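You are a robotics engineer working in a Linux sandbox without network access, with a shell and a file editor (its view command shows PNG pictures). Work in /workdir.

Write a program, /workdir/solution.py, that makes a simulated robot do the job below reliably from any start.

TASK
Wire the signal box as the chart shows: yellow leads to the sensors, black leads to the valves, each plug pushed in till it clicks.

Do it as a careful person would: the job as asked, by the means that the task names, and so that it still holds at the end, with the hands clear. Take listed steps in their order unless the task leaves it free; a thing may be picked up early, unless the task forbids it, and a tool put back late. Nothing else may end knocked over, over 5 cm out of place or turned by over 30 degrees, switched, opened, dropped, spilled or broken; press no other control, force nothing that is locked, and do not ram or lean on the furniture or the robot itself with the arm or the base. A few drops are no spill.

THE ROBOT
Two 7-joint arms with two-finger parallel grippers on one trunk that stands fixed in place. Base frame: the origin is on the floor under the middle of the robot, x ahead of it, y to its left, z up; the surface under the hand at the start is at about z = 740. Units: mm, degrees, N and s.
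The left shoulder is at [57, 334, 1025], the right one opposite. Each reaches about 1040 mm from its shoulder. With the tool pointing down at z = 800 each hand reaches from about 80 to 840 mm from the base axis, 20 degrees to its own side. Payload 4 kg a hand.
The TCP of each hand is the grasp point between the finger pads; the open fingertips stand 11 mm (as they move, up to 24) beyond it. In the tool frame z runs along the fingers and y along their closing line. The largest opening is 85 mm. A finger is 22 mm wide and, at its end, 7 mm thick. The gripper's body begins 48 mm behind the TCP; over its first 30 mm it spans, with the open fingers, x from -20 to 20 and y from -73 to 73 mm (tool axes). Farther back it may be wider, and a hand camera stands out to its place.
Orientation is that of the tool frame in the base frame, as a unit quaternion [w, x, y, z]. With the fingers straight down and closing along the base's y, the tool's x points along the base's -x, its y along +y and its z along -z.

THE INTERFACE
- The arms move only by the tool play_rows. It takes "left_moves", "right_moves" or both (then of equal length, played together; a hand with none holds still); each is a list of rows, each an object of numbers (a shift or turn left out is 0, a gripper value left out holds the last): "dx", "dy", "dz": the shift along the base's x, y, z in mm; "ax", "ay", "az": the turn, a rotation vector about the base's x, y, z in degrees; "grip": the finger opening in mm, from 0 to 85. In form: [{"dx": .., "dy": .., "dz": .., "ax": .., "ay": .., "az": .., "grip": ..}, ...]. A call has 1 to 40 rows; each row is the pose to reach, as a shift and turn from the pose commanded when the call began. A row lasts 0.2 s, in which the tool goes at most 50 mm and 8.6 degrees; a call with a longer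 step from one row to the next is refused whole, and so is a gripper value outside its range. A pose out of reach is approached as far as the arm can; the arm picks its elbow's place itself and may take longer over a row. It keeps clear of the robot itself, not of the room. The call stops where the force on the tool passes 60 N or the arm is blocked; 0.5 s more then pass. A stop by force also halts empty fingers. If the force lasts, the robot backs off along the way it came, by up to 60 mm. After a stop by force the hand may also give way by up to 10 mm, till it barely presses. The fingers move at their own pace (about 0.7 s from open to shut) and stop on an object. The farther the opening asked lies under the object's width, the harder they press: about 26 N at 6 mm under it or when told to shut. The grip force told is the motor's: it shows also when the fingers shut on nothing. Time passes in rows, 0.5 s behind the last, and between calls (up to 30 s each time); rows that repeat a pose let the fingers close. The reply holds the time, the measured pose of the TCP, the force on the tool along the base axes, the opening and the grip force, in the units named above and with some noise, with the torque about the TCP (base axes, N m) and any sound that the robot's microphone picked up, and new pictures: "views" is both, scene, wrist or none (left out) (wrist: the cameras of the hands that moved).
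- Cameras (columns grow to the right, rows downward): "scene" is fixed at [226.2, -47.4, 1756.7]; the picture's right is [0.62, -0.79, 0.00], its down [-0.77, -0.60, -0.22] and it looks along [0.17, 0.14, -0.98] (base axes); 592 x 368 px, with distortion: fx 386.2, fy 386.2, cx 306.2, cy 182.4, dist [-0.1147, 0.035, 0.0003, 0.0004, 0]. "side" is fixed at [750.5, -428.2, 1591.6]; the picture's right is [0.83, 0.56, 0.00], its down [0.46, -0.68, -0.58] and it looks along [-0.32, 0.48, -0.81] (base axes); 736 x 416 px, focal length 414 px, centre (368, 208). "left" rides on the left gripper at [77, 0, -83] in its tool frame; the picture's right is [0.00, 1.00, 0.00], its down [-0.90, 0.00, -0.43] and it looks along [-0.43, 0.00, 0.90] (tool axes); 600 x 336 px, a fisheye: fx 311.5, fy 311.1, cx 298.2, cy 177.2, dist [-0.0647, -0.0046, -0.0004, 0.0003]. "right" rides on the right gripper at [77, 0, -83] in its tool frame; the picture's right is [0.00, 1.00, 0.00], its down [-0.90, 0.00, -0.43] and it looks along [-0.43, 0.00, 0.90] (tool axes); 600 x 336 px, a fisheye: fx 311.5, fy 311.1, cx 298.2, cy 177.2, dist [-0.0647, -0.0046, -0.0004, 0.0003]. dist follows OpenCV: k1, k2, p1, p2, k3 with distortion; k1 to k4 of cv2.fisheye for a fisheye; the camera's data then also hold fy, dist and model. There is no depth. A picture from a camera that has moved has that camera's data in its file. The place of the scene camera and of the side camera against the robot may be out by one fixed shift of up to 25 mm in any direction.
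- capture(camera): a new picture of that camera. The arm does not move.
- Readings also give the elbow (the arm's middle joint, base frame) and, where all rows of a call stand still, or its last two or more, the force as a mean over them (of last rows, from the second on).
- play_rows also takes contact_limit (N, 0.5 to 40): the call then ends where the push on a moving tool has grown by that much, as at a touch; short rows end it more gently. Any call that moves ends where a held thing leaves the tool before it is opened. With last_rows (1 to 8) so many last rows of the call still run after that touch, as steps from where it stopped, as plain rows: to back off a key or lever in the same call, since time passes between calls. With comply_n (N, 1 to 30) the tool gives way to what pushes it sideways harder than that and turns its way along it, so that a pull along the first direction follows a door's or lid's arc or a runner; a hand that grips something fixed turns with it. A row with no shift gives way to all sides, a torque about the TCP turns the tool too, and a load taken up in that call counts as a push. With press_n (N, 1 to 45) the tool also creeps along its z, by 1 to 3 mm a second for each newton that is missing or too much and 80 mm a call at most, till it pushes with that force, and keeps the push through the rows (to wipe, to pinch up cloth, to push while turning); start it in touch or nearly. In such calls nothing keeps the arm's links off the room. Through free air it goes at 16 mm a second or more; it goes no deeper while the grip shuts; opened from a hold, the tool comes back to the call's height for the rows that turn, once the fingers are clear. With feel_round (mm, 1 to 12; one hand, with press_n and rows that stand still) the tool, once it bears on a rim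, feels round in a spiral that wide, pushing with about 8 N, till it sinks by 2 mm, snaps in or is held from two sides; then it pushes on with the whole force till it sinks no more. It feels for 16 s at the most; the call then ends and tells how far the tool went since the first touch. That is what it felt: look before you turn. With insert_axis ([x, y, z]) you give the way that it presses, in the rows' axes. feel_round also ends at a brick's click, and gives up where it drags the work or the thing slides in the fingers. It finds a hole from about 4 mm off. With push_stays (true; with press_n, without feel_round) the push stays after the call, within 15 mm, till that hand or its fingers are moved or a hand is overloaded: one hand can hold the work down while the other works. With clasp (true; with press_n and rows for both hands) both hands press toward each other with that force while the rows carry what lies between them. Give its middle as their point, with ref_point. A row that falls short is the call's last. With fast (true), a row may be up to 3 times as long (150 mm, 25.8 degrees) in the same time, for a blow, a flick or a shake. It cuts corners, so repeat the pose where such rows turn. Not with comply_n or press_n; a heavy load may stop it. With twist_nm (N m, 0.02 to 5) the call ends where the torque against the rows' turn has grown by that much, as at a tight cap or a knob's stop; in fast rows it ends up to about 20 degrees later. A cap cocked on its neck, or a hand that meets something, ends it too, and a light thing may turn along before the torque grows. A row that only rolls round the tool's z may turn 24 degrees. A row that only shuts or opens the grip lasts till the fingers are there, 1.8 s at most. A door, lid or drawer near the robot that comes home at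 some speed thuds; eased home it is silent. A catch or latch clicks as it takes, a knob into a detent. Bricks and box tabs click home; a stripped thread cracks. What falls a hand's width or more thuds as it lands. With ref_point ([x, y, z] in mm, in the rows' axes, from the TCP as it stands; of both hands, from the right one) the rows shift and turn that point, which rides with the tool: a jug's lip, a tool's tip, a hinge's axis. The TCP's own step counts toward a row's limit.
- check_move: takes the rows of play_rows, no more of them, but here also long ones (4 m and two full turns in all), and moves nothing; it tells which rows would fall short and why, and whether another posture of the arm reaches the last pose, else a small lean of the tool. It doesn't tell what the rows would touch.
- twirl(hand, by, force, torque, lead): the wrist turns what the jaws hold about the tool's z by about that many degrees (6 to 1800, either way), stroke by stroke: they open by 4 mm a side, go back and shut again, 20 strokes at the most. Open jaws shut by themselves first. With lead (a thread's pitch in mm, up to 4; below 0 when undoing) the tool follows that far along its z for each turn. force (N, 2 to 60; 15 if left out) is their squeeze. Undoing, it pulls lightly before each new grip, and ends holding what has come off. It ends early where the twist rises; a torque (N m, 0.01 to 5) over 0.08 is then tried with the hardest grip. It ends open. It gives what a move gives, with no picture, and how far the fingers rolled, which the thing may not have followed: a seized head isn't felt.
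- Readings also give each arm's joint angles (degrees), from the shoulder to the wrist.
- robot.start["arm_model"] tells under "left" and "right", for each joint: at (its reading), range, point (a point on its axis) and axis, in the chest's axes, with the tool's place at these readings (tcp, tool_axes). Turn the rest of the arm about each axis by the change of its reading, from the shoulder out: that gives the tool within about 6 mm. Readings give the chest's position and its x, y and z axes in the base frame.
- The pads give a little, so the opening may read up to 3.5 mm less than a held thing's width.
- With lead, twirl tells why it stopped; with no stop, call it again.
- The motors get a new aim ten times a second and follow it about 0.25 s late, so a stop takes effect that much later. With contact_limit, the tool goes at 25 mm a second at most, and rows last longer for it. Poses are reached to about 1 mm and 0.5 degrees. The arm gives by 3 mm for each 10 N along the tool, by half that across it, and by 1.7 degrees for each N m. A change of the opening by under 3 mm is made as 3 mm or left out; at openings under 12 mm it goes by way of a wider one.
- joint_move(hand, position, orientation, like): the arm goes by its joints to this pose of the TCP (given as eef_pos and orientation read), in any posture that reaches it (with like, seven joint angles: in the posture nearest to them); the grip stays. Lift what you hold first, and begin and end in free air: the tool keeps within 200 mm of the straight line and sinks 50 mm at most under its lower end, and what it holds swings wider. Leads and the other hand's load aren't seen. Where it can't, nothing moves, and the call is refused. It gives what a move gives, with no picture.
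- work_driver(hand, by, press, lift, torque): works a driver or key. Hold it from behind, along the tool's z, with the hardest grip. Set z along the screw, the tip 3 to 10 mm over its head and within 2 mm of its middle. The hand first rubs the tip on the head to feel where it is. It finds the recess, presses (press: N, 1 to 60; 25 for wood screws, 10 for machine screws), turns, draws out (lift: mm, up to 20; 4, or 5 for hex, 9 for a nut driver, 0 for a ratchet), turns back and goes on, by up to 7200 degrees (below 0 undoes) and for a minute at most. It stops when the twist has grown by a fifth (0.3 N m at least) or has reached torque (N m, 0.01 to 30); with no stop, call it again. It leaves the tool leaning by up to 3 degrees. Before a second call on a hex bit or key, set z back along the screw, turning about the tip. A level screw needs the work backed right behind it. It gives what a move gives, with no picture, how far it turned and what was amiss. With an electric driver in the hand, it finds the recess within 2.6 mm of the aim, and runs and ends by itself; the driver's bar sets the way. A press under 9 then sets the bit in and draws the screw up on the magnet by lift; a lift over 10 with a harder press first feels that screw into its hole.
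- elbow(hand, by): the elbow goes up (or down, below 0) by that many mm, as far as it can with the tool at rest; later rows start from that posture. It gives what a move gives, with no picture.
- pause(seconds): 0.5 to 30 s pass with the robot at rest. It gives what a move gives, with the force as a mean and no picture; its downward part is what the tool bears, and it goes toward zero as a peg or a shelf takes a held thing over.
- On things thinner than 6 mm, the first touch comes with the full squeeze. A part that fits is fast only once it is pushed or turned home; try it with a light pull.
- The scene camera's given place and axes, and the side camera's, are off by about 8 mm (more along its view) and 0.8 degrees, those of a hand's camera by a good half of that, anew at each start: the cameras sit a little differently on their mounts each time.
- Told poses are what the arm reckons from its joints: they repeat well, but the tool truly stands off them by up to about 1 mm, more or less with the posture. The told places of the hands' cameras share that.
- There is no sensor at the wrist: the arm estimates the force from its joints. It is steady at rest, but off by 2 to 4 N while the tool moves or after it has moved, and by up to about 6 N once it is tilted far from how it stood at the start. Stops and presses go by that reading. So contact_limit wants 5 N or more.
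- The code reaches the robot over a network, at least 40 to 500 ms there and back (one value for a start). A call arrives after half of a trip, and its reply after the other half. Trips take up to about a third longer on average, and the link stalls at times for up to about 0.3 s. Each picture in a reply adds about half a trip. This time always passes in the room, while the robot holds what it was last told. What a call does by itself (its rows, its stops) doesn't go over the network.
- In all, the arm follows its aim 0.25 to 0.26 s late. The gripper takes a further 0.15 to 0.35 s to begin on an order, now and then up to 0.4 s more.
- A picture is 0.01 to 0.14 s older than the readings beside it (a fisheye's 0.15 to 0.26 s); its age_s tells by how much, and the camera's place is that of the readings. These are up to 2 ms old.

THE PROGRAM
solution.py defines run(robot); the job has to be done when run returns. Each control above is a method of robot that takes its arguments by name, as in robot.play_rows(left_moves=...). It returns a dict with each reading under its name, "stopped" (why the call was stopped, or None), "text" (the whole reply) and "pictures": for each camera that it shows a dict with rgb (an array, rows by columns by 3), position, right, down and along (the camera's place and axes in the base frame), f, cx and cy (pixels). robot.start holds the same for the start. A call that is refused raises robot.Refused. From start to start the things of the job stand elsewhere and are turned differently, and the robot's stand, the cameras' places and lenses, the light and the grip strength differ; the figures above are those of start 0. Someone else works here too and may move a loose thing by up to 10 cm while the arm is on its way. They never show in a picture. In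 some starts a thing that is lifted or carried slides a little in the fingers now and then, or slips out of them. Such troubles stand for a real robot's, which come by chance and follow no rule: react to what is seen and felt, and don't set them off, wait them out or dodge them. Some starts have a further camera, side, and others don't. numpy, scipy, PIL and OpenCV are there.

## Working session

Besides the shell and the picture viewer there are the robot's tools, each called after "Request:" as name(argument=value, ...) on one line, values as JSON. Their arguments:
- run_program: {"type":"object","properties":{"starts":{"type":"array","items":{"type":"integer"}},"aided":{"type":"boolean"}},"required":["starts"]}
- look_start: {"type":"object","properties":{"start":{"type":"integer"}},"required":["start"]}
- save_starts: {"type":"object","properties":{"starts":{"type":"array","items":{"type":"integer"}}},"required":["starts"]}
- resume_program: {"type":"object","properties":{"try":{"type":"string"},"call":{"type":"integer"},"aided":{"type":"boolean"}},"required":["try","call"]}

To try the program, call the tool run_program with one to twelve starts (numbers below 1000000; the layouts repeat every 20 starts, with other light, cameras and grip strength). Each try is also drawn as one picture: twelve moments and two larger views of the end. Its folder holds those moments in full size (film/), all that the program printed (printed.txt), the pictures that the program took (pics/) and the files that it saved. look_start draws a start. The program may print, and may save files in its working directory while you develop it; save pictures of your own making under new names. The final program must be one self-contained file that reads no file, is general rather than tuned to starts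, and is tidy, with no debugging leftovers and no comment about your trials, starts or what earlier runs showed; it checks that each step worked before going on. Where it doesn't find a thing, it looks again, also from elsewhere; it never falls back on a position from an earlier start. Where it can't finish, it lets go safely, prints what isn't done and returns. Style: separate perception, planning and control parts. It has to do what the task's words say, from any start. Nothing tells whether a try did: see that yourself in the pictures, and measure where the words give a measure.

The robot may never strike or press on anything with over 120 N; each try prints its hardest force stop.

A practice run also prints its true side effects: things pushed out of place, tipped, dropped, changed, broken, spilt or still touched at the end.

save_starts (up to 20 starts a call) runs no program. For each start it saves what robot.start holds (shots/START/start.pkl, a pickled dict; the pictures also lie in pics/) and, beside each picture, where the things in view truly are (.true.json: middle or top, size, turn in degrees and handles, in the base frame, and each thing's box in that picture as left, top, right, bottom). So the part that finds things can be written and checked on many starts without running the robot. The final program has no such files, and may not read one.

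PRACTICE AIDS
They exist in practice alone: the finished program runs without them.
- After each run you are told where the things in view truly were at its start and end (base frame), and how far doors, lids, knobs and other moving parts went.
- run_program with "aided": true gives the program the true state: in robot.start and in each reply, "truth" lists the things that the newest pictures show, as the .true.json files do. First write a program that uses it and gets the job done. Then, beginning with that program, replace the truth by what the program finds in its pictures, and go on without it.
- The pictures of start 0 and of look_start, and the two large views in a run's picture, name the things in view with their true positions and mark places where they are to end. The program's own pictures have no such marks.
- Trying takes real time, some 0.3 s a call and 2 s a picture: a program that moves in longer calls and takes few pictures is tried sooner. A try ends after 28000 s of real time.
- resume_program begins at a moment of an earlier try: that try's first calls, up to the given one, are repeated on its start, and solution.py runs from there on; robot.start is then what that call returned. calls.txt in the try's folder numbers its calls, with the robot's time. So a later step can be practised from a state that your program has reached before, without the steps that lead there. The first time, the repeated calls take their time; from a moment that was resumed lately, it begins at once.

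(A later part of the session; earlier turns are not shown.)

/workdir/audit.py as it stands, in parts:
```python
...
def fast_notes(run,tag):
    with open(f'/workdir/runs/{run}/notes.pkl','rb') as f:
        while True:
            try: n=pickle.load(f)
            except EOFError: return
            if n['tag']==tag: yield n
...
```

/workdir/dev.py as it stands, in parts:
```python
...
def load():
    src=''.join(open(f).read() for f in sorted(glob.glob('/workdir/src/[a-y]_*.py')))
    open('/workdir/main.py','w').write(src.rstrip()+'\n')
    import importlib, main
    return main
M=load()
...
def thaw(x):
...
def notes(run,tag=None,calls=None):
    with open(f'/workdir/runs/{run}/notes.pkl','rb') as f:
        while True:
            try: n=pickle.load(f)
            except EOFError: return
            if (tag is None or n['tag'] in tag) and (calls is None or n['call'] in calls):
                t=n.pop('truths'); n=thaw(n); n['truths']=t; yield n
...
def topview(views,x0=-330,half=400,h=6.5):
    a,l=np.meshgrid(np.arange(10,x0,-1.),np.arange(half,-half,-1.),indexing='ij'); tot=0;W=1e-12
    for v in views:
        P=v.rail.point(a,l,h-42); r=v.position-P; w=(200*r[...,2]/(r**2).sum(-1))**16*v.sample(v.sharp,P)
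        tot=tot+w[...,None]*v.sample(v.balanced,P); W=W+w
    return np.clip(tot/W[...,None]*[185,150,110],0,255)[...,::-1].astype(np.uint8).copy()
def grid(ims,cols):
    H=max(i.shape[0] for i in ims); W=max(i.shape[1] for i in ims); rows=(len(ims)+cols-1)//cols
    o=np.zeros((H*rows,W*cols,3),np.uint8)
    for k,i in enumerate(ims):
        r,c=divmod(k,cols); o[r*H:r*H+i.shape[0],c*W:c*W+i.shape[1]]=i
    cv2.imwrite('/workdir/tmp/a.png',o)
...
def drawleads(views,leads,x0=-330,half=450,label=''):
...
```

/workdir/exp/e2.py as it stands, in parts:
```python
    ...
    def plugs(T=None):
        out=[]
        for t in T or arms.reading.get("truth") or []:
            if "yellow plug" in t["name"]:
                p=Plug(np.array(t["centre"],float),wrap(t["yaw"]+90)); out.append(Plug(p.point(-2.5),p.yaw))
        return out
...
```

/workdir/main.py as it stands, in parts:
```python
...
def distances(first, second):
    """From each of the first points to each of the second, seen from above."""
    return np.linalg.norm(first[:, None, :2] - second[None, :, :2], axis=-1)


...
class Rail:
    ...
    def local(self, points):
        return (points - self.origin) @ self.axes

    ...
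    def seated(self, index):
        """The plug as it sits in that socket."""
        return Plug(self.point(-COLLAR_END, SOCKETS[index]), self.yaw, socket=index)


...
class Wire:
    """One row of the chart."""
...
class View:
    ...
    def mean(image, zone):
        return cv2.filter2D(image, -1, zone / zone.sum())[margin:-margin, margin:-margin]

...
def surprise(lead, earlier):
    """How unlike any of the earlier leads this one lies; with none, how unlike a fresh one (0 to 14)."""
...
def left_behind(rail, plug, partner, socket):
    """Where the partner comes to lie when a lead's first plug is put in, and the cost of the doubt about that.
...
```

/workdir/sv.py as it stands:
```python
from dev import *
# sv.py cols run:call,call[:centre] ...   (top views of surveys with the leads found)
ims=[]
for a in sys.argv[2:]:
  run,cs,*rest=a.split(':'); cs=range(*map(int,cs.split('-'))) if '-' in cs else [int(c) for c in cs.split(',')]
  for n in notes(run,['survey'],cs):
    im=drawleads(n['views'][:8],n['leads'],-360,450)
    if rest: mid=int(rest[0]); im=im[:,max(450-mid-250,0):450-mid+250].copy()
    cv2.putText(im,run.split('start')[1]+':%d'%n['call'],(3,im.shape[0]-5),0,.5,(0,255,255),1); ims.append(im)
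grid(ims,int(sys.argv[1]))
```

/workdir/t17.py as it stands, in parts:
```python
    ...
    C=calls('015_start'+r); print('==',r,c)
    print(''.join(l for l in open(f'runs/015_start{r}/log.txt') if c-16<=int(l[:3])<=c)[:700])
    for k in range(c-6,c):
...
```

```bash
cd /workdir && cat > t26.py <<'EOF'
import pickle,numpy as np
from scipy import optimize, special
X,Y,info=pickle.load(open('tmp/patches.pkl','rb')); C=np.array([i[2] for i in info]); S=np.array([i[5] for i in info])
ahead,left=np.mgrid[-40:41,-18:19].astype(float)
def zone(rear,front,inner,outer):
    i=np.clip(np.minimum(ahead-rear,front-ahead)+.5,0,1)*np.clip(np.minimum(abs(left)-inner,outer-abs(left))+.5,0,1); return i/i.sum()
Z=[(0,-10,10,-1,3),(0,-10,10,3,6),(0,-22,-12,-1,2.5),(0,-33,-22,-1,2),(0,-11,14,8.5,12),(0,-28,-15,6,9),(0,14,20,-1,6),(0,20,30,-1,6),(1,13,19,-1,4),(1,5,25,11,15),(1,19,26,-1,2),(1,-10,10,-1,6)]
F=np.array([(X[:,z[0]]*zone(*z[1:])).sum((1,2)) for z in Z]).T
w0=np.array([.3,.6,.35,.1,-.4,-.25,-.25,-.35,.5,-.5,0,0])
def rep(s,name):
    for c in('yellow','black'):
        m=C==c; r,p=s[Y&m],s[~Y&m]; print(name,c,np.percentile(r,[0,1,3,10,50]).round(2),np.percentile(p,[50,90,97,99,100]).round(2),'inversions %.4f'%(r[:,None]<p[None]).mean())
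rep(F@w0,'now')
for c in('yellow','black'):
    m=C==c; print(c,'real',F[Y&m].mean(0).round(2)); print(c,'phan',F[~Y&m].mean(0).round(2))
for lam in(30,8,2):
    f=lambda w: np.logaddexp(0,-(2*Y-1)*15*(F@w[:-1]-w[-1])).sum()+lam*10*((w[:-1]-w0)**2).sum()
    w=optimize.minimize(f,np.r_[w0,1]).x; print(w.round(2)); rep(F@w[:-1],lam)
s=F@w[:-1]
for i in np.argsort(np.where(Y,s,9))[:12]: print('R',info[i][:5],info[i][6:],s[i].round(2),F[i].round(2))
EOF
python t26.py 2>&1 | sed 's/np.float64//g'
```

```text
now yellow [0.94 1.04 1.14 1.22 1.48] [0.79 0.89 0.92 0.94 1.04] inversions 0.0000
now black [0.75 0.86 1.04 1.23 1.48] [0.86 0.96 1.02 1.06 1.09] inversions 0.0102
yellow real [0.94 0.87 0.93 0.75 0.03 0.02 0.02 0.02 0.52 0.   0.22 0.  ]
yellow phan [0.64 0.6  0.84 0.76 0.14 0.09 0.12 0.05 0.02 0.01 0.02 0.  ]
black real [0.84 0.88 0.92 0.76 0.05 0.05 0.05 0.06 0.65 0.   0.32 0.02]
black phan [0.61 0.57 0.76 0.56 0.1  0.14 0.16 0.06 0.31 0.01 0.22 0.27]
[ 0.37  0.68  0.37  0.11 -0.42 -0.28 -0.26 -0.31  0.54 -0.5  -0.03 -0.1
  1.16]
30 yellow [1.08 1.2  1.29 1.39 1.66] [0.91 1.02 1.05 1.06 1.18] inversions 0.0000
30 black [0.83 0.98 1.19 1.38 1.65] [0.93 1.04 1.11 1.17 1.25] inversions 0.0073
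[ 0.43  0.75  0.37  0.08 -0.47 -0.31 -0.28 -0.27  0.63 -0.52 -0.06 -0.2
  1.23]
8 yellow [1.14 1.28 1.39 1.48 1.79] [0.95 1.08 1.11 1.12 1.25] inversions 0.0000
8 black [0.85 1.05 1.26 1.48 1.78] [0.96 1.09 1.17 1.23 1.32] inversions 0.0063
[ 0.48  0.84  0.34  0.04 -0.59 -0.36 -0.3  -0.21  0.8  -0.61 -0.18 -0.35
  1.26]
2 yellow [1.15 1.31 1.47 1.56 1.93] [0.96 1.09 1.13 1.14 1.28] inversions 0.0000
2 black [0.82 1.08 1.34 1.56 1.9 ] [0.97 1.12 1.19 1.25 1.33] inversions 0.0051
R ('35', 65, 'black', 5, 4) ((-29.0), (-127.0)) 0.82 [0.49 0.43 0.99 0.98 0.01 0.3  0.06 0.02 0.   0.   0.   0.01]
R ('33', 308, 'black', 2, 2) ((-142.0), (-261.0)) 0.99 [0.41 0.5  0.74 0.73 0.09 0.2  0.14 0.07 0.55 0.16 0.23 0.08]
R ('33', 155, 'black', 5, 4) ((-13.0), (-78.0)) 1.02 [0.48 0.55 0.65 0.47 0.01 0.   0.   0.   0.12 0.   0.   0.01]
R ('33', 161, 'black', 5, 4) ((-12.0), (-78.0)) 1.03 [0.54 0.6  0.66 0.67 0.   0.   0.01 0.   0.03 0.   0.   0.  ]
R ('33', 205, 'black', 3, 3) ((-11.0), (-78.0)) 1.03 [0.44 0.56 0.73 0.56 0.   0.   0.   0.   0.11 0.   0.   0.02]
R ('33', 178, 'black', 4, 4) ((-12.0), (-77.0)) 1.05 [0.49 0.56 0.7  0.66 0.01 0.   0.   0.   0.13 0.   0.   0.03]
R ('33', 161, 'black', 4, 4) ((-129.0), (-228.0)) 1.07 [0.55 0.75 0.96 0.87 0.05 0.02 0.31 0.27 0.   0.   0.   0.  ]
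R ('34', 294, 'black', 1, 2) ((-25.0), (-84.0)) 1.12 [0.77 0.77 0.81 0.83 0.34 0.   0.01 0.   0.   0.   0.   0.  ]
R ('33', 155, 'black', 4, 4) ((-129.0), (-228.0)) 1.13 [0.66 0.77 0.93 0.85 0.07 0.02 0.24 0.28 0.   0.   0.   0.  ]
R ('33', 269, 'black', 2, 2) ((-146.0), (-256.0)) 1.14 [0.53 0.48 0.72 0.45 0.11 0.33 0.11 0.13 0.79 0.08 0.63 0.01]
R ('28', 214, 'yellow', 5, 6) ((-60.0), (276.0)) 1.15 [0.86 0.7  0.95 0.72 0.18 0.13 0.12 0.   0.   0.   0.   0.  ]
R ('34', 255, 'black', 2, 3) ((-23.0), (-79.0)) 1.18 [0.96 0.74 0.88 0.86 0.08 0.23 0.31 0.01 0.   0.   0.   0.  ]
```

```bash
cd /workdir && cat > t27.py <<'EOF'
from dev import *
import glob, itertools, time
from functools import lru_cache
D=[d for f in sorted(glob.glob('tmp/cand_015*.pkl')) for d in pickle.load(open(f,'rb'))]
EXTRA=int(sys.argv[1]); OV=float(sys.argv[2]); MISS=float(sys.argv[3])
ms=[]; t0=time.time()
for d in D:
    A,loose,rail=d['anchors'],d['loose'],d['rail']; P=A+d['plugs'][:len(A)+2*loose+EXTRA]
    leads=[l for l in d['leads'] if all(p in P for p in l.plugs)]
    faint=lambda l,plain:sum(20*max(plain-p.score,0) for p in l.plugs if p.socket is None)
    @lru_cache(None)
    def overlap(a,b): return OV*max((M.distances(a.cable,b.cable).min(1)<3.5).sum()-12,0)
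    gains={l:MISS-min(l.doubt,25)-M.surprise(l,d['earlier'])-faint(l,1.25) for l in leads}
    choices={():0.}
    for l in sorted(leads,key=gains.get)[-30:]:
        choices|={c+(l,):m+gains[l]-sum(overlap(l,o) for o in c) for c,m in choices.items() if not any(p in o.plugs for p in l.plugs for o in c) and (l.sockets or sum(not o.sockets for o in c)<loose)}
    best=max(choices,key=choices.get)
    key=lambda l:sorted(tuple(rail.local(p.centre)[:2].round().astype(int).tolist()) for p in l.plugs)
    old=[key(o) for o in d['old']]; s=[]; show=len(best)<len(A)+loose
    for l in best:
        m=choices[best]-max(v for c,v in choices.items() if l not in c)
        if l.sockets: ms.append(m)
        new=key(l) not in old
        if new or (l.sockets and m<7) or m<3: show=True
        s.append('%s d%.0f f%.0f m%.1f%s'%('A' if l.sockets else 'L',l.doubt,faint(l,1.05),m,' NEW%s'%key(l) if new else ''))
    if show: print(d['run'][-2:],d['call'],d['nv'],d['colour'][0],len(A)+loose,' | '.join(s))
print(len(ms),np.percentile(ms,[0,1,3,10,25,50]).round(1),time.time()-t0)
EOF
python t27.py 7 0.5 42
```

```text
22 25 8 y 4 L d9 f0 m32.2 | L d8 f0 m33.9 NEW[(-114, 311), (-101, 359)] | L d8 f0 m34.1 | L d7 f0 m34.5
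22 49 8 b 3 L d8 f0 m33.8 | L d8 f0 m33.9 NEW[(-114, -277), (-100, -325)] | L d8 f0 m34.0
22 180 8 y 3 A d9 f0 m28.7 | L d9 f0 m31.8 | L d8 f0 m33.8 NEW[(-114, 311), (-101, 359)]
22 202 8 y 2 L d9 f0 m32.1 NEW[(-147, 5), (-101, -32)] | L d8 f0 m34.0
24 46 8 y 4 A d7 f0 m1.1 | L d7 f0 m1.1 | L d8 f0 m25.6 | L d7 f0 m25.1
24 134 8 b 3 L d8 f5 m3.0 NEW[(-133, -246), (-126, -262)] | A d6 f0 m23.3 | L d8 f0 m3.0
24 212 4 b 3 A d8 f0 m0.5 | A d6 f0 m0.5 | L d8 f0 m2.2
25 25 8 b 3 L d9 f0 m29.3 | L d8 f0 m30.7 | L d8 f0 m30.9 NEW[(-116, -214), (-89, -172)]
26 47 8 y 4 A d6 f0 m5.1 | L d7 f0 m5.1 | L d8 f0 m30.1 | L d8 f0 m30.4
26 91 8 y 3 A d8 f0 m23.2 | L d8 f0 m29.5 | L d8 f0 m33.2 NEW[(-95, 319), (-73, 363)]
26 99 8 y 3 L d7 f0 m33.3 NEW[(-97, 49), (-95, 0)] | L d8 f0 m33.5 | A d7 f0 m34.7
26 165 8 y 2 A d6 f0 m23.3 | L d8 f0 m29.2 NEW[(-97, 49), (-96, 0)]
26 271 12 y 1 L d8 f0 m28.5 NEW[(-100, 48), (-97, 1)]
27 90 8 y 4 A d8 f0 m14.3 | L d7 f0 m14.3 NEW[(-96, 72), (-84, 121)] | L d8 f0 m33.3 NEW[(-48, -27), (-45, 24)] | L d7 f0 m33.9
27 184 8 y 3 L d8 f0 m33.5 NEW[(-48, -26), (-46, 23)] | L d7 f0 m34.0 | L d7 f0 m34.8
28 70 8 b 2 L d8 f0 m21.1 | L d8 f0 m27.7 NEW[(-99, -282), (-72, -324)]
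28 334 4 y 1 A d7 f0 m6.3
31 47 8 b 3 A d6 f0 m0.6 | L d7 f0 m0.6 | L d8 f0 m16.2
32 92 8 b 3 A d7 f0 m2.3 | L d7 f0 m2.3 | L d8 f0 m20.3
32 114 8 y 3 L d8 f0 m31.6 | L d8 f0 m33.0 | L d8 f0 m34.3 NEW[(-68, 42), (-66, 90)]
33 27 8 y 4 L d8 f0 m33.9 | L d8 f0 m34.3 | L d7 f0 m34.5 NEW[(-133, 229), (-107, 187)] | L d7 f0 m34.7
33 155 4 b 3 A d12 f5 m9.4 NEW[(-17, -190), (-13, -78)] | L d8 f0 m27.3 | A d7 f0 m13.9
33 161 4 b 3 A d12 f4 m3.2 | L d7 f0 m24.3 | A d7 f0 m6.2
33 370 12 b 1 
34 47 8 b 3 A d6 f0 m9.4 | L d7 f0 m9.4 | L d7 f0 m31.3 NEW[(-103, -351), (-102, -301)]
35 25 8 y 4 L d8 f0 m9.3 NEW[(-112, 134), (-88, 82)] | L d8 f0 m9.3 NEW[(-148, -5), (-109, 31)] | L d7 f0 m34.2 | L d8 f0 m16.5
35 65 4 b 2 L d12 f6 m2.5 | L d8 f0 m27.7
35 89 12 y 4 A d7 f0 m26.0 NEW[(-43, 249), (-18, 40)] | L d7 f0 m12.6 NEW[(-114, 135), (-90, 84)] | L d7 f0 m12.6 NEW[(-145, -1), (-109, 30)] | L d7 f0 m33.8 NEW[(-118, 320), (-93, 364)]
35 113 12 y 3 L d7 f0 m12.3 NEW[(-114, 134), (-91, 83)] | L d8 f0 m28.1 NEW[(-118, 320), (-93, 363)] | L d7 f0 m12.3 NEW[(-145, -1), (-110, 29)]
35 137 12 y 3 A d9 f0 m4.8 NEW[(-62, 56), (-17, 230)] | L d8 f0 m4.8 NEW[(-144, -2), (-102, 23)] | L d7 f0 m32.6 NEW[(-117, 319), (-93, 364)]
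35 161 12 y 2 L d8 f0 m21.0 NEW[(-143, -1), (-107, 24)] | L d7 f0 m31.8 NEW[(-118, 320), (-94, 364)]
35 185 12 y 2 A d6 f0 m14.9 | L d7 f0 m14.9 NEW[(-142, -2), (-106, 23)]
35 208 12 y 1 L d7 f0 m19.7 NEW[(-143, -1), (-106, 22)]
130 [ 0.5  0.5  2.1  9.4 14.9 21.2] 7.3522093296051025
```

```bash
cd /workdir && cat > t28.py <<'EOF'
# best and second-best pairing of some surveys, side by side
from dev import *
import itertools
from functools import lru_cache
ims=[]
for a in sys.argv[1:]:
    r,c,col,mid=a.split(':'); c=int(c); mid=int(mid)
    d=[d for d in pickle.load(open(f'tmp/cand_015_start{r}.pkl','rb')) if d['call']==c and d['colour'][0]==col][0]
    V=next(notes(f'015_start{r}',['survey'],[c]))['views']
    A,loose,rail=d['anchors'],d['loose'],d['rail']; P=A+d['plugs'][:len(A)+2*loose+7]
    leads=[l for l in d['leads'] if all(p in P for p in l.plugs)]
    faint=lambda l,plain:sum(20*max(plain-p.score,0) for p in l.plugs if p.socket is None)
    overlap=lru_cache(None)(lambda a,b: .5*max((M.distances(a.cable,b.cable).min(1)<3.5).sum()-12,0))
    gains={l:42-min(l.doubt,25)-M.surprise(l,d['earlier'])-faint(l,1.25) for l in leads}
    choices={():0.}
    for l in sorted(leads,key=gains.get)[-30:]:
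        choices|={c+(l,):m+gains[l]-sum(overlap(l,o) for o in c) for c,m in choices.items() if not any(p in o.plugs for p in l.plugs for o in c) and (l.sockets or sum(not o.sockets for o in c)<loose)}
    top=sorted(choices,key=choices.get)[::-1][:2]
    for ch in [()]+top:
        print(r,c,[([P.index(p) for p in l.plugs],round(float(l.doubt),1),round(float(M.surprise(l,d['earlier'])),1)) for l in ch],sum(overlap(*x) for x in itertools.combinations(ch,2)))
        im=drawleads(V[:8],ch,-360,450); ims.append(cv2.resize(im[:,max(450-mid-200,0):450-mid+200],None,fx=1.15,fy=1.15))
grid(ims,3)
EOF
python t28.py 24:46:y:150 24:212:b:-170 31:47:b:-170
```

```text
24 46 [] 0
24 46 [([0, 3], 6.9, 11.4), ([6, 7], 7.3, 7.5), ([5, 4], 7.6, 0.7), ([1, 2], 7.3, 0.4)] 12.5
24 46 [([3, 7], 7.0, 10.7), ([0, 6], 8.7, 8.8), ([5, 4], 7.6, 0.7), ([1, 2], 7.3, 0.4)] 11.0
24 212 [] 0
24 212 [([1, 4], 7.5, 14.0), ([0, 2], 6.2, 11.1), ([3, 5], 7.6, 7.8)] 1.5
24 212 [([0, 4], 7.2, 14.0), ([1, 2], 6.5, 11.1), ([3, 5], 7.6, 7.8)] 2.0
31 47 [] 0
31 47 [([0, 5], 6.5, 11.9), ([3, 4], 7.2, 10.4), ([2, 1], 7.9, 0.3)] 9.0
31 47 [([0, 3], 9.8, 11.0), ([5, 4], 7.8, 11.9), ([2, 1], 7.9, 0.3)] 5.0
```

View /workdir/tmp/a.png

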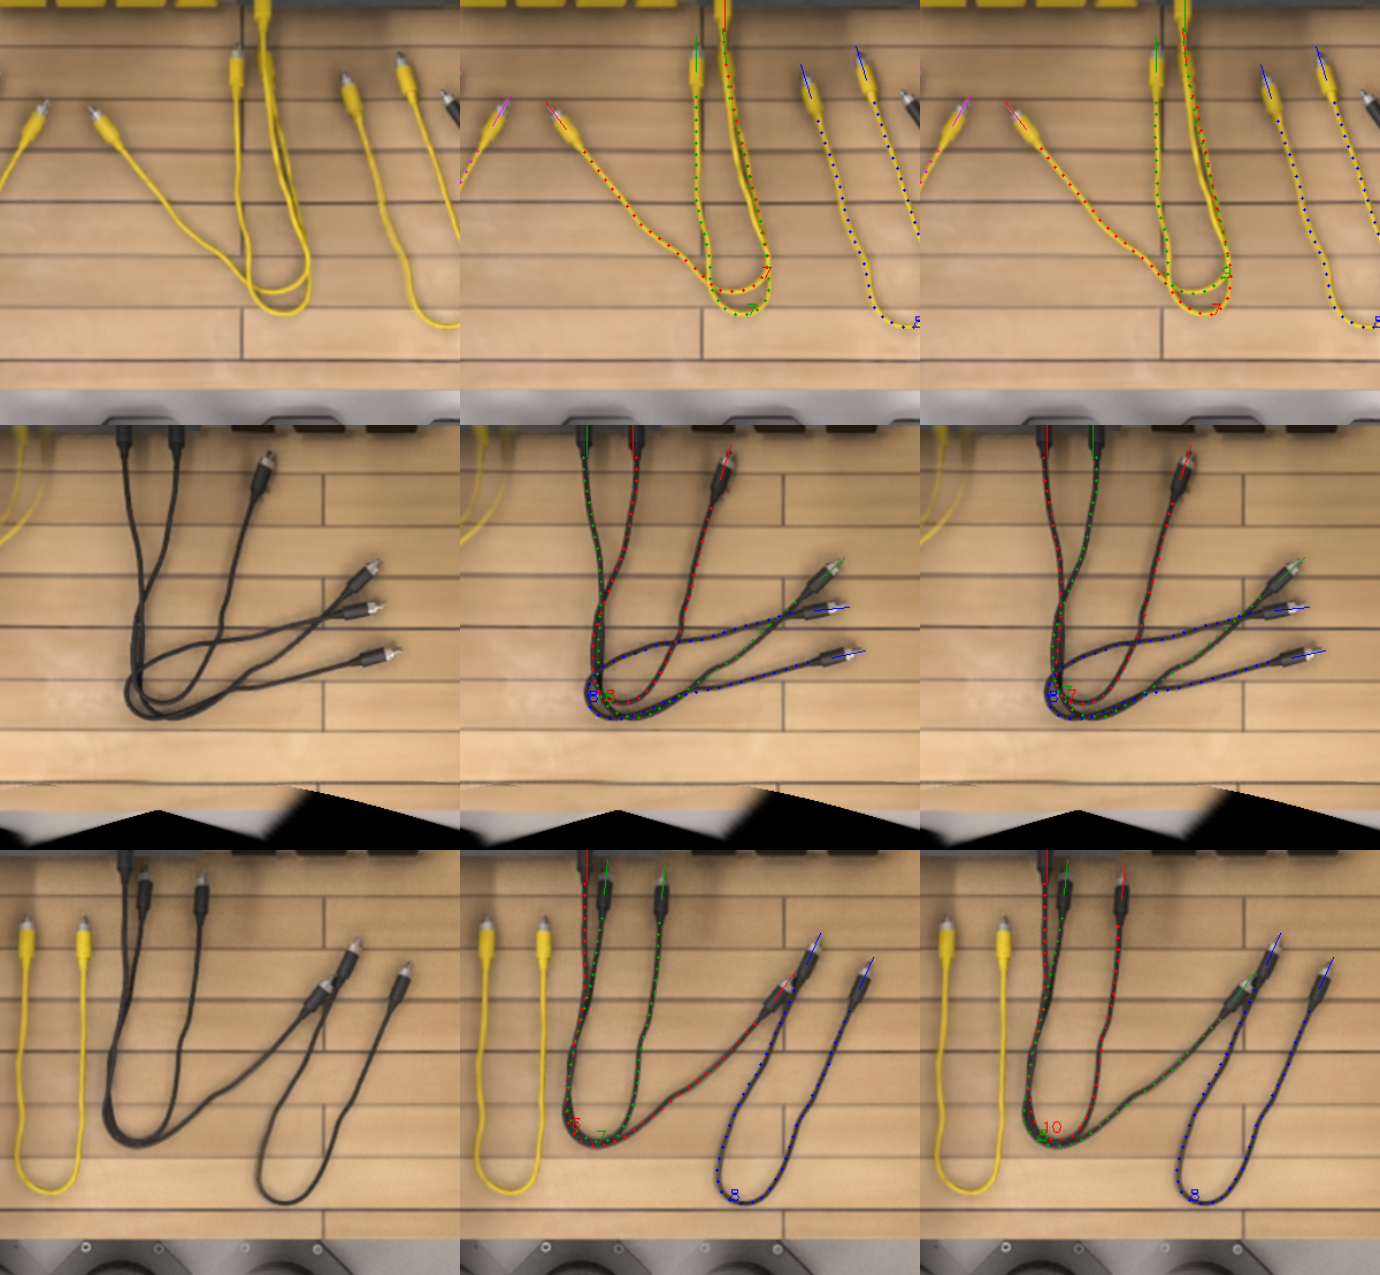

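```bash
cd /workdir && cat > t29.py <<'EOF'
from dev import *
from audit import fast_notes
ims=[]
for r in sys.argv[1:]:
    N=[n for n in fast_notes('015_start'+r,'survey')]
    n=N[-1]; V=thaw(n['views']); im=topview(V[:8],-300,400)
    cv2.putText(im,'%s:%d n%d'%(r,n['call'],len(V)),(3,im.shape[0]-5),0,.5,(0,255,255),1); ims.append(im)
grid(ims,2)
EOF
python t29.py 22 24 25 26 27 28 30 31
```

```text
(no output)
```

View /workdir/tmp/a.png

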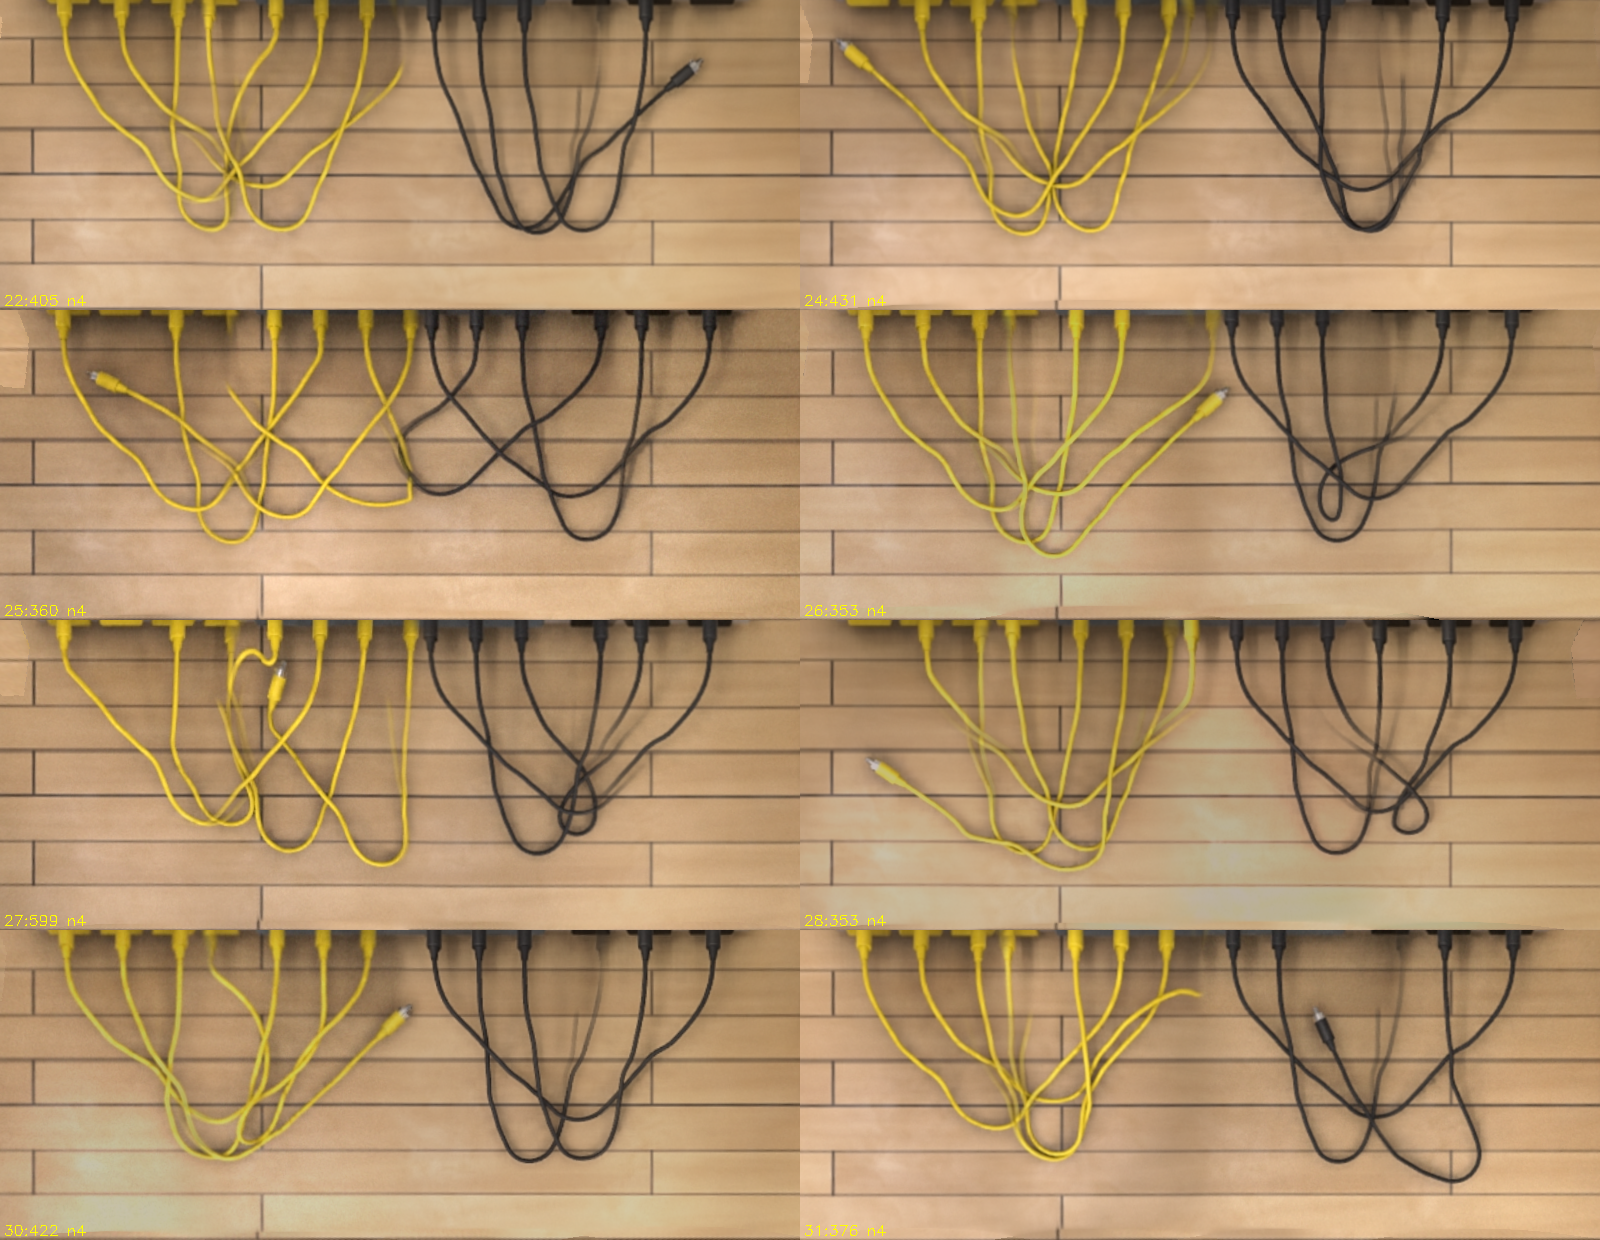

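```bash
cd /workdir && cat > t30.py <<'EOF'
from dev import *
import glob,os
W=[M.Wire('yellow',s) for s in((0,5),(1,7),(2,4),(3,6))]+[M.Wire('black',s) for s in((9,11),(10,12),(8,13))]
def allnotes(run):
    with open(f'/workdir/runs/{run}/notes.pkl','rb') as f:
        while True:
            try: n=pickle.load(f)
            except EOFError: return
            n['rail']=thaw(n['views'][0]['rail']); del n['views']; del n['truths']; yield thaw(n)
out={}; part=[]; oth=[]
for r in sorted(os.listdir('runs')):
    if not r.startswith('015'): continue
    prev=None; close=None
    for n in allnotes(r):
        if n['tag']=='close': close=n
        if n['tag']!='survey': continue
        if prev:
            rail=n['rail']; exp=[]; moved=None
            for l in prev['leads']:
                if close and close['socket'] in n['seated']-prev['seated'] and any(np.linalg.norm(p.centre-close['guess'].centre)<1e-6 for p in l.plugs):
                    plug,other=sorted(l.plugs,key=lambda p:np.linalg.norm(p.centre-close['guess'].centre))
                    if other.socket is None:
                        pred=M.left_behind(rail,plug,other,close['socket'])[0]; moved=(close['socket'],other,pred)
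                        exp.append((l,moved))
                else: exp.append((l,None))
            out[r,n['call']]=exp
            for l in n['leads']:
                if moved and l.sockets==[moved[0]]:
                    p=[p for p in l.plugs if p.socket is None][0]; part.append([np.linalg.norm((p.centre-q.centre)[:2]) for q in moved[1:]])
                else:
                    c=[[np.linalg.norm((a.centre-b.centre)[:2]) for a,b in zip(l.plugs,pl) if a.socket is None] for o,m in exp if not m and o.colour==l.colour and o.sockets==l.sockets for pl in(o.plugs,o.plugs[::-1]) if [p.socket for p in pl]==[p.socket for p in l.plugs]]
                    if c: oth+=min(c,key=sum)
        prev=n; close=None
pickle.dump(out,open('tmp/expected.pkl','wb'))
q=[10,25,50,75,90,95,99,100]
print(len(part),np.percentile(part,q,axis=0).T.round()); print(len(oth),np.histogram(oth,[0,1,2,4,8,16,32,64,128,256,999])[0])
EOF
python t30.py
```

```text
84 [[  5.  14.  30.  45.  75.  86. 174. 175.]
 [  9.  12.  23.  36.  59.  87. 159. 190.]]
1203 [631 368  71  23  32  35  25  16   2   0]
```

```bash
cd /workdir && cat > t27.py <<'EOF'
from dev import *
import glob, itertools, time
from functools import lru_cache
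D=[d for f in sorted(glob.glob('tmp/cand_015*.pkl')) for d in pickle.load(open(f,'rb'))]
E=pickle.load(open('tmp/expected.pkl','rb'))
EXTRA=int(sys.argv[1]); OV=float(sys.argv[2]); MISS=float(sys.argv[3])
ms=[]; ml=[]; t0=time.time()
def surprise(lead,exp,rail):
    if not exp: return M.surprise(lead,[])
    best=22
    for l,m in exp:
        old=[(rail.seated(m[0]),.1),(m[1],25)] if m else [(p,2 if p.socket is None else .1) for p in l.plugs]
        for o in(old,old[::-1]):
            best=min(best,sum(1.2*np.log1p((np.linalg.norm((p.centre-q.centre)[:2])/b)**2) for p,(q,b) in zip(lead.plugs,o)))
    return best
for d in D:
    A,loose,rail=d['anchors'],d['loose'],d['rail']; P=A+d['plugs'][:len(A)+2*loose+EXTRA]
    leads=[l for l in d['leads'] if all(p in P for p in l.plugs)]
    exp=[e for e in E.get((d['run'],d['call']),[]) if e[0].colour==d['colour']]
    faint=lambda l,plain:sum(20*max(plain-p.score,0) for p in l.plugs if p.socket is None)
    @lru_cache(None)
    def overlap(a,b): return OV*max((M.distances(a.cable,b.cable).min(1)<3.5).sum()-12,0)
    gains={l:MISS-min(l.doubt,25)-surprise(l,exp,rail)-faint(l,1.25) for l in leads}
    choices={():0.}
    for l in sorted(leads,key=gains.get)[-30:]:
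        choices|={c+(l,):m+gains[l]-sum(overlap(l,o) for o in c) for c,m in choices.items() if not any(p in o.plugs for p in l.plugs for o in c) and (l.sockets or sum(not o.sockets for o in c)<loose)}
    best=max(choices,key=choices.get)
    key=lambda l:np.array([p.centre[:2] for p in l.plugs])
    s=[]; show=len(best)<len(A)+loose
    for l in best:
        m=choices[best]-max(v for c,v in choices.items() if l not in c)
        (ms if l.sockets else ml).append(m)
        new=not any(abs(key(l)-k).max()<5 for o in d['old'] for k in(key(o),key(o)[::-1]))
        if new or m<7: show=True
        s.append('%s d%.0f f%.0f s%.0f m%.1f%s'%('A' if l.sockets else 'L',l.doubt,faint(l,1.05),surprise(l,exp,rail),m,' NEW%s'%[rail.local(p.centre)[:2].round().tolist() for p in l.plugs] if new else ''))
    if show: print(d['run'][-2:],d['call'],d['nv'],d['colour'][0],len(A)+loose,' | '.join(s))
print(len(ms),np.percentile(ms,[0,1,3,10,25,50]).round(1),np.percentile(ml,[0,1,3,10,25,50]).round(1))
EOF
for ov in 0 0.2 0.5; do echo OV $ov; python t27.py 7 $ov 48; done
```

```text
OV 0
24 134 8 b 3 L d8 f5 s15 m2.7 NEW[[-126.0, -262.0], [-133.0, -246.0]] | L d8 f0 s5 m2.7 | A d6 f0 s0 m17.4
24 212 4 b 3 A d8 f0 s18 m0.0 | L d8 f0 s10 m4.9 | A d6 f0 s1 m0.0
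31 47 8 b 3 L d7 f0 s15 m5.7 | L d8 f0 s0 m19.7 | A d6 f0 s1 m5.7
32 92 8 b 3 L d7 f0 s14 m4.6 | L d8 f0 s3 m21.6 | A d7 f0 s2 m4.6
33 155 4 b 3 A d10 f3 s5 m1.5 | L d8 f0 s3 m32.6 | A d7 f0 s2 m18.4
33 178 4 b 3 A d12 f4 s11 m2.5 | L d8 f0 s19 m20.0 | A d10 f0 s10 m18.8
33 370 12 b 1 
35 65 4 b 2 L d12 f6 s6 m1.9 | L d8 f0 s0 m31.9
130 [ 0.   0.4  4.4 14.  18.7 24.8] [ 1.9  8.  10.7 20.2 27.2 34.7]
OV 0.2
24 134 8 b 3 L d8 f5 s15 m3.1 NEW[[-126.0, -262.0], [-133.0, -246.0]] | L d8 f0 s5 m3.1 | A d6 f0 s0 m27.0
24 212 4 b 3 A d8 f0 s18 m0.2 | L d8 f0 s10 m5.4 | A d6 f0 s1 m0.2
31 47 8 b 3 L d7 f0 s15 m4.1 | L d8 f0 s0 m21.4 | A d6 f0 s1 m4.1
32 92 8 b 3 L d7 f0 s14 m5.0 | L d8 f0 s3 m21.6 | A d7 f0 s2 m5.0
33 155 4 b 3 A d12 f5 s2 m8.5 NEW[[-17.0, -190.0], [-13.0, -78.0]] | L d8 f0 s3 m30.6 | A d7 f0 s2 m20.0
33 370 12 b 1 
35 65 4 b 2 L d12 f6 s6 m1.9 | L d8 f0 s0 m31.9
130 [ 0.2  1.3  7.1 13.5 18.8 25. ] [ 1.9  8.  11.2 20.4 27.9 34.8]
OV 0.5
24 134 8 b 3 L d8 f5 s15 m3.7 NEW[[-126.0, -262.0], [-133.0, -246.0]] | L d8 f0 s5 m3.7 | A d6 f0 s0 m29.8
24 212 4 b 3 A d8 f0 s18 m0.5 | L d8 f0 s10 m4.8 | A d6 f0 s1 m0.5
31 47 8 b 3 L d7 f0 s15 m1.7 | L d8 f0 s0 m21.6 | A d6 f0 s1 m1.7
32 92 8 b 3 L d7 f0 s14 m5.6 | L d8 f0 s3 m21.6 | A d7 f0 s2 m5.6
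33 155 4 b 3 A d12 f5 s2 m15.3 NEW[[-17.0, -190.0], [-13.0, -78.0]] | L d8 f0 s3 m29.7 | A d7 f0 s2 m20.9
33 370 12 b 1 
35 65 4 b 2 L d12 f6 s6 m1.9 | L d8 f0 s0 m31.9
130 [ 0.5  0.8  7.2 13.5 18.6 25. ] [ 1.7  7.9 11.5 20.4 28.7 34.8]
```

```bash
cd /workdir && awk '$1>=130 && $1<=262' runs/015_start24/log.txt | grep -v -e " down " -e " width " -e " push " | cut -c1-170; python sv.py 3 015_start24:134,155,177,178,179,180,212,236,237,238,239,240:-170
```

```text
130 SEATED 12
134 survey 8 [] [7.5, 7.6, 5.9, 8.4, 14.3]
134 plan 24.37
135 STEP black [-100.0 -47.0] 48.19 to 10 right 0.62
138 grasp 0.00 21.00 -1.00 4.00 from [-0.0 0.0] score 0.80 7.25 -0.00
151 SEATED 10
155 survey 8 [] [7.3, 7.6, 7.9, 8.0]
155 plan 29.71
156 STEP black [-134.0 -244.0] -11.81 to 9 right 0.79
159 grasp 9.40 13.00 -1.00 2.00 from [-37.7 -1.4] score 0.47 6.71 -0.00
159 BLOCKED there is no room for the fingers
164 TUG right 13.68 1.98 [-141.3 -15.7] [-273.7 -227.1] to [-297.4 -208.7]
176 survey 8 [] [7.6, 7.4, 7.9, 7.3]
176 plan 21.55
177 STEP black [-162.0 -240.0] -29.81 to 9 right 0.79
180 grasp 7.26 13.00 -1.00 2.00 from [-30.4 -2.2] score 0.65 6.67 -0.00
185 combed [0.2 -0.6 -0.2] [-1.7 1.2 0.8]
187 HEARD pop
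208 SEATED 9
210 gaps {1: -1, 7: -1, 2: -1, 4: 0, 9: -1, 10: 1, 12: None}
212 survey 4 [] [7.7, 7.7, 6.2, 7.5, 7.6]
212 plan 19.33
213 STEP black [-37.0 -196.0] -17.81 to 12 right 0.42
216 grasp 0.00 21.00 -1.00 2.00 from [-0.0 0.0] score 0.83 7.14 -0.00
229 SEATED 12
231 survey 4 [] [8.0, 7.6, 7.0, 7.1]
231 plan 17.56
232 STEP black [-122.0 -284.0] -47.81 to 11 right 0.52
235 grasp 0.48 21.00 -1.00 0.00 from [-0.0 0.0] score 0.86 6.77 -0.00
249 SEATED 11
251 survey 4 [] [7.3, 7.5, 7.8]
251 plan 24.09
252 STEP black [-174.0 -280.0] -95.81 to 8 right 1.01
255 grasp 3.52 13.00 -1.00 6.52 from [-32.1 0.7] score 0.66 8.92 -6.52
260 combed [-0.2 -0.8 -0.7] [-0.2 1.6 0.0]
```

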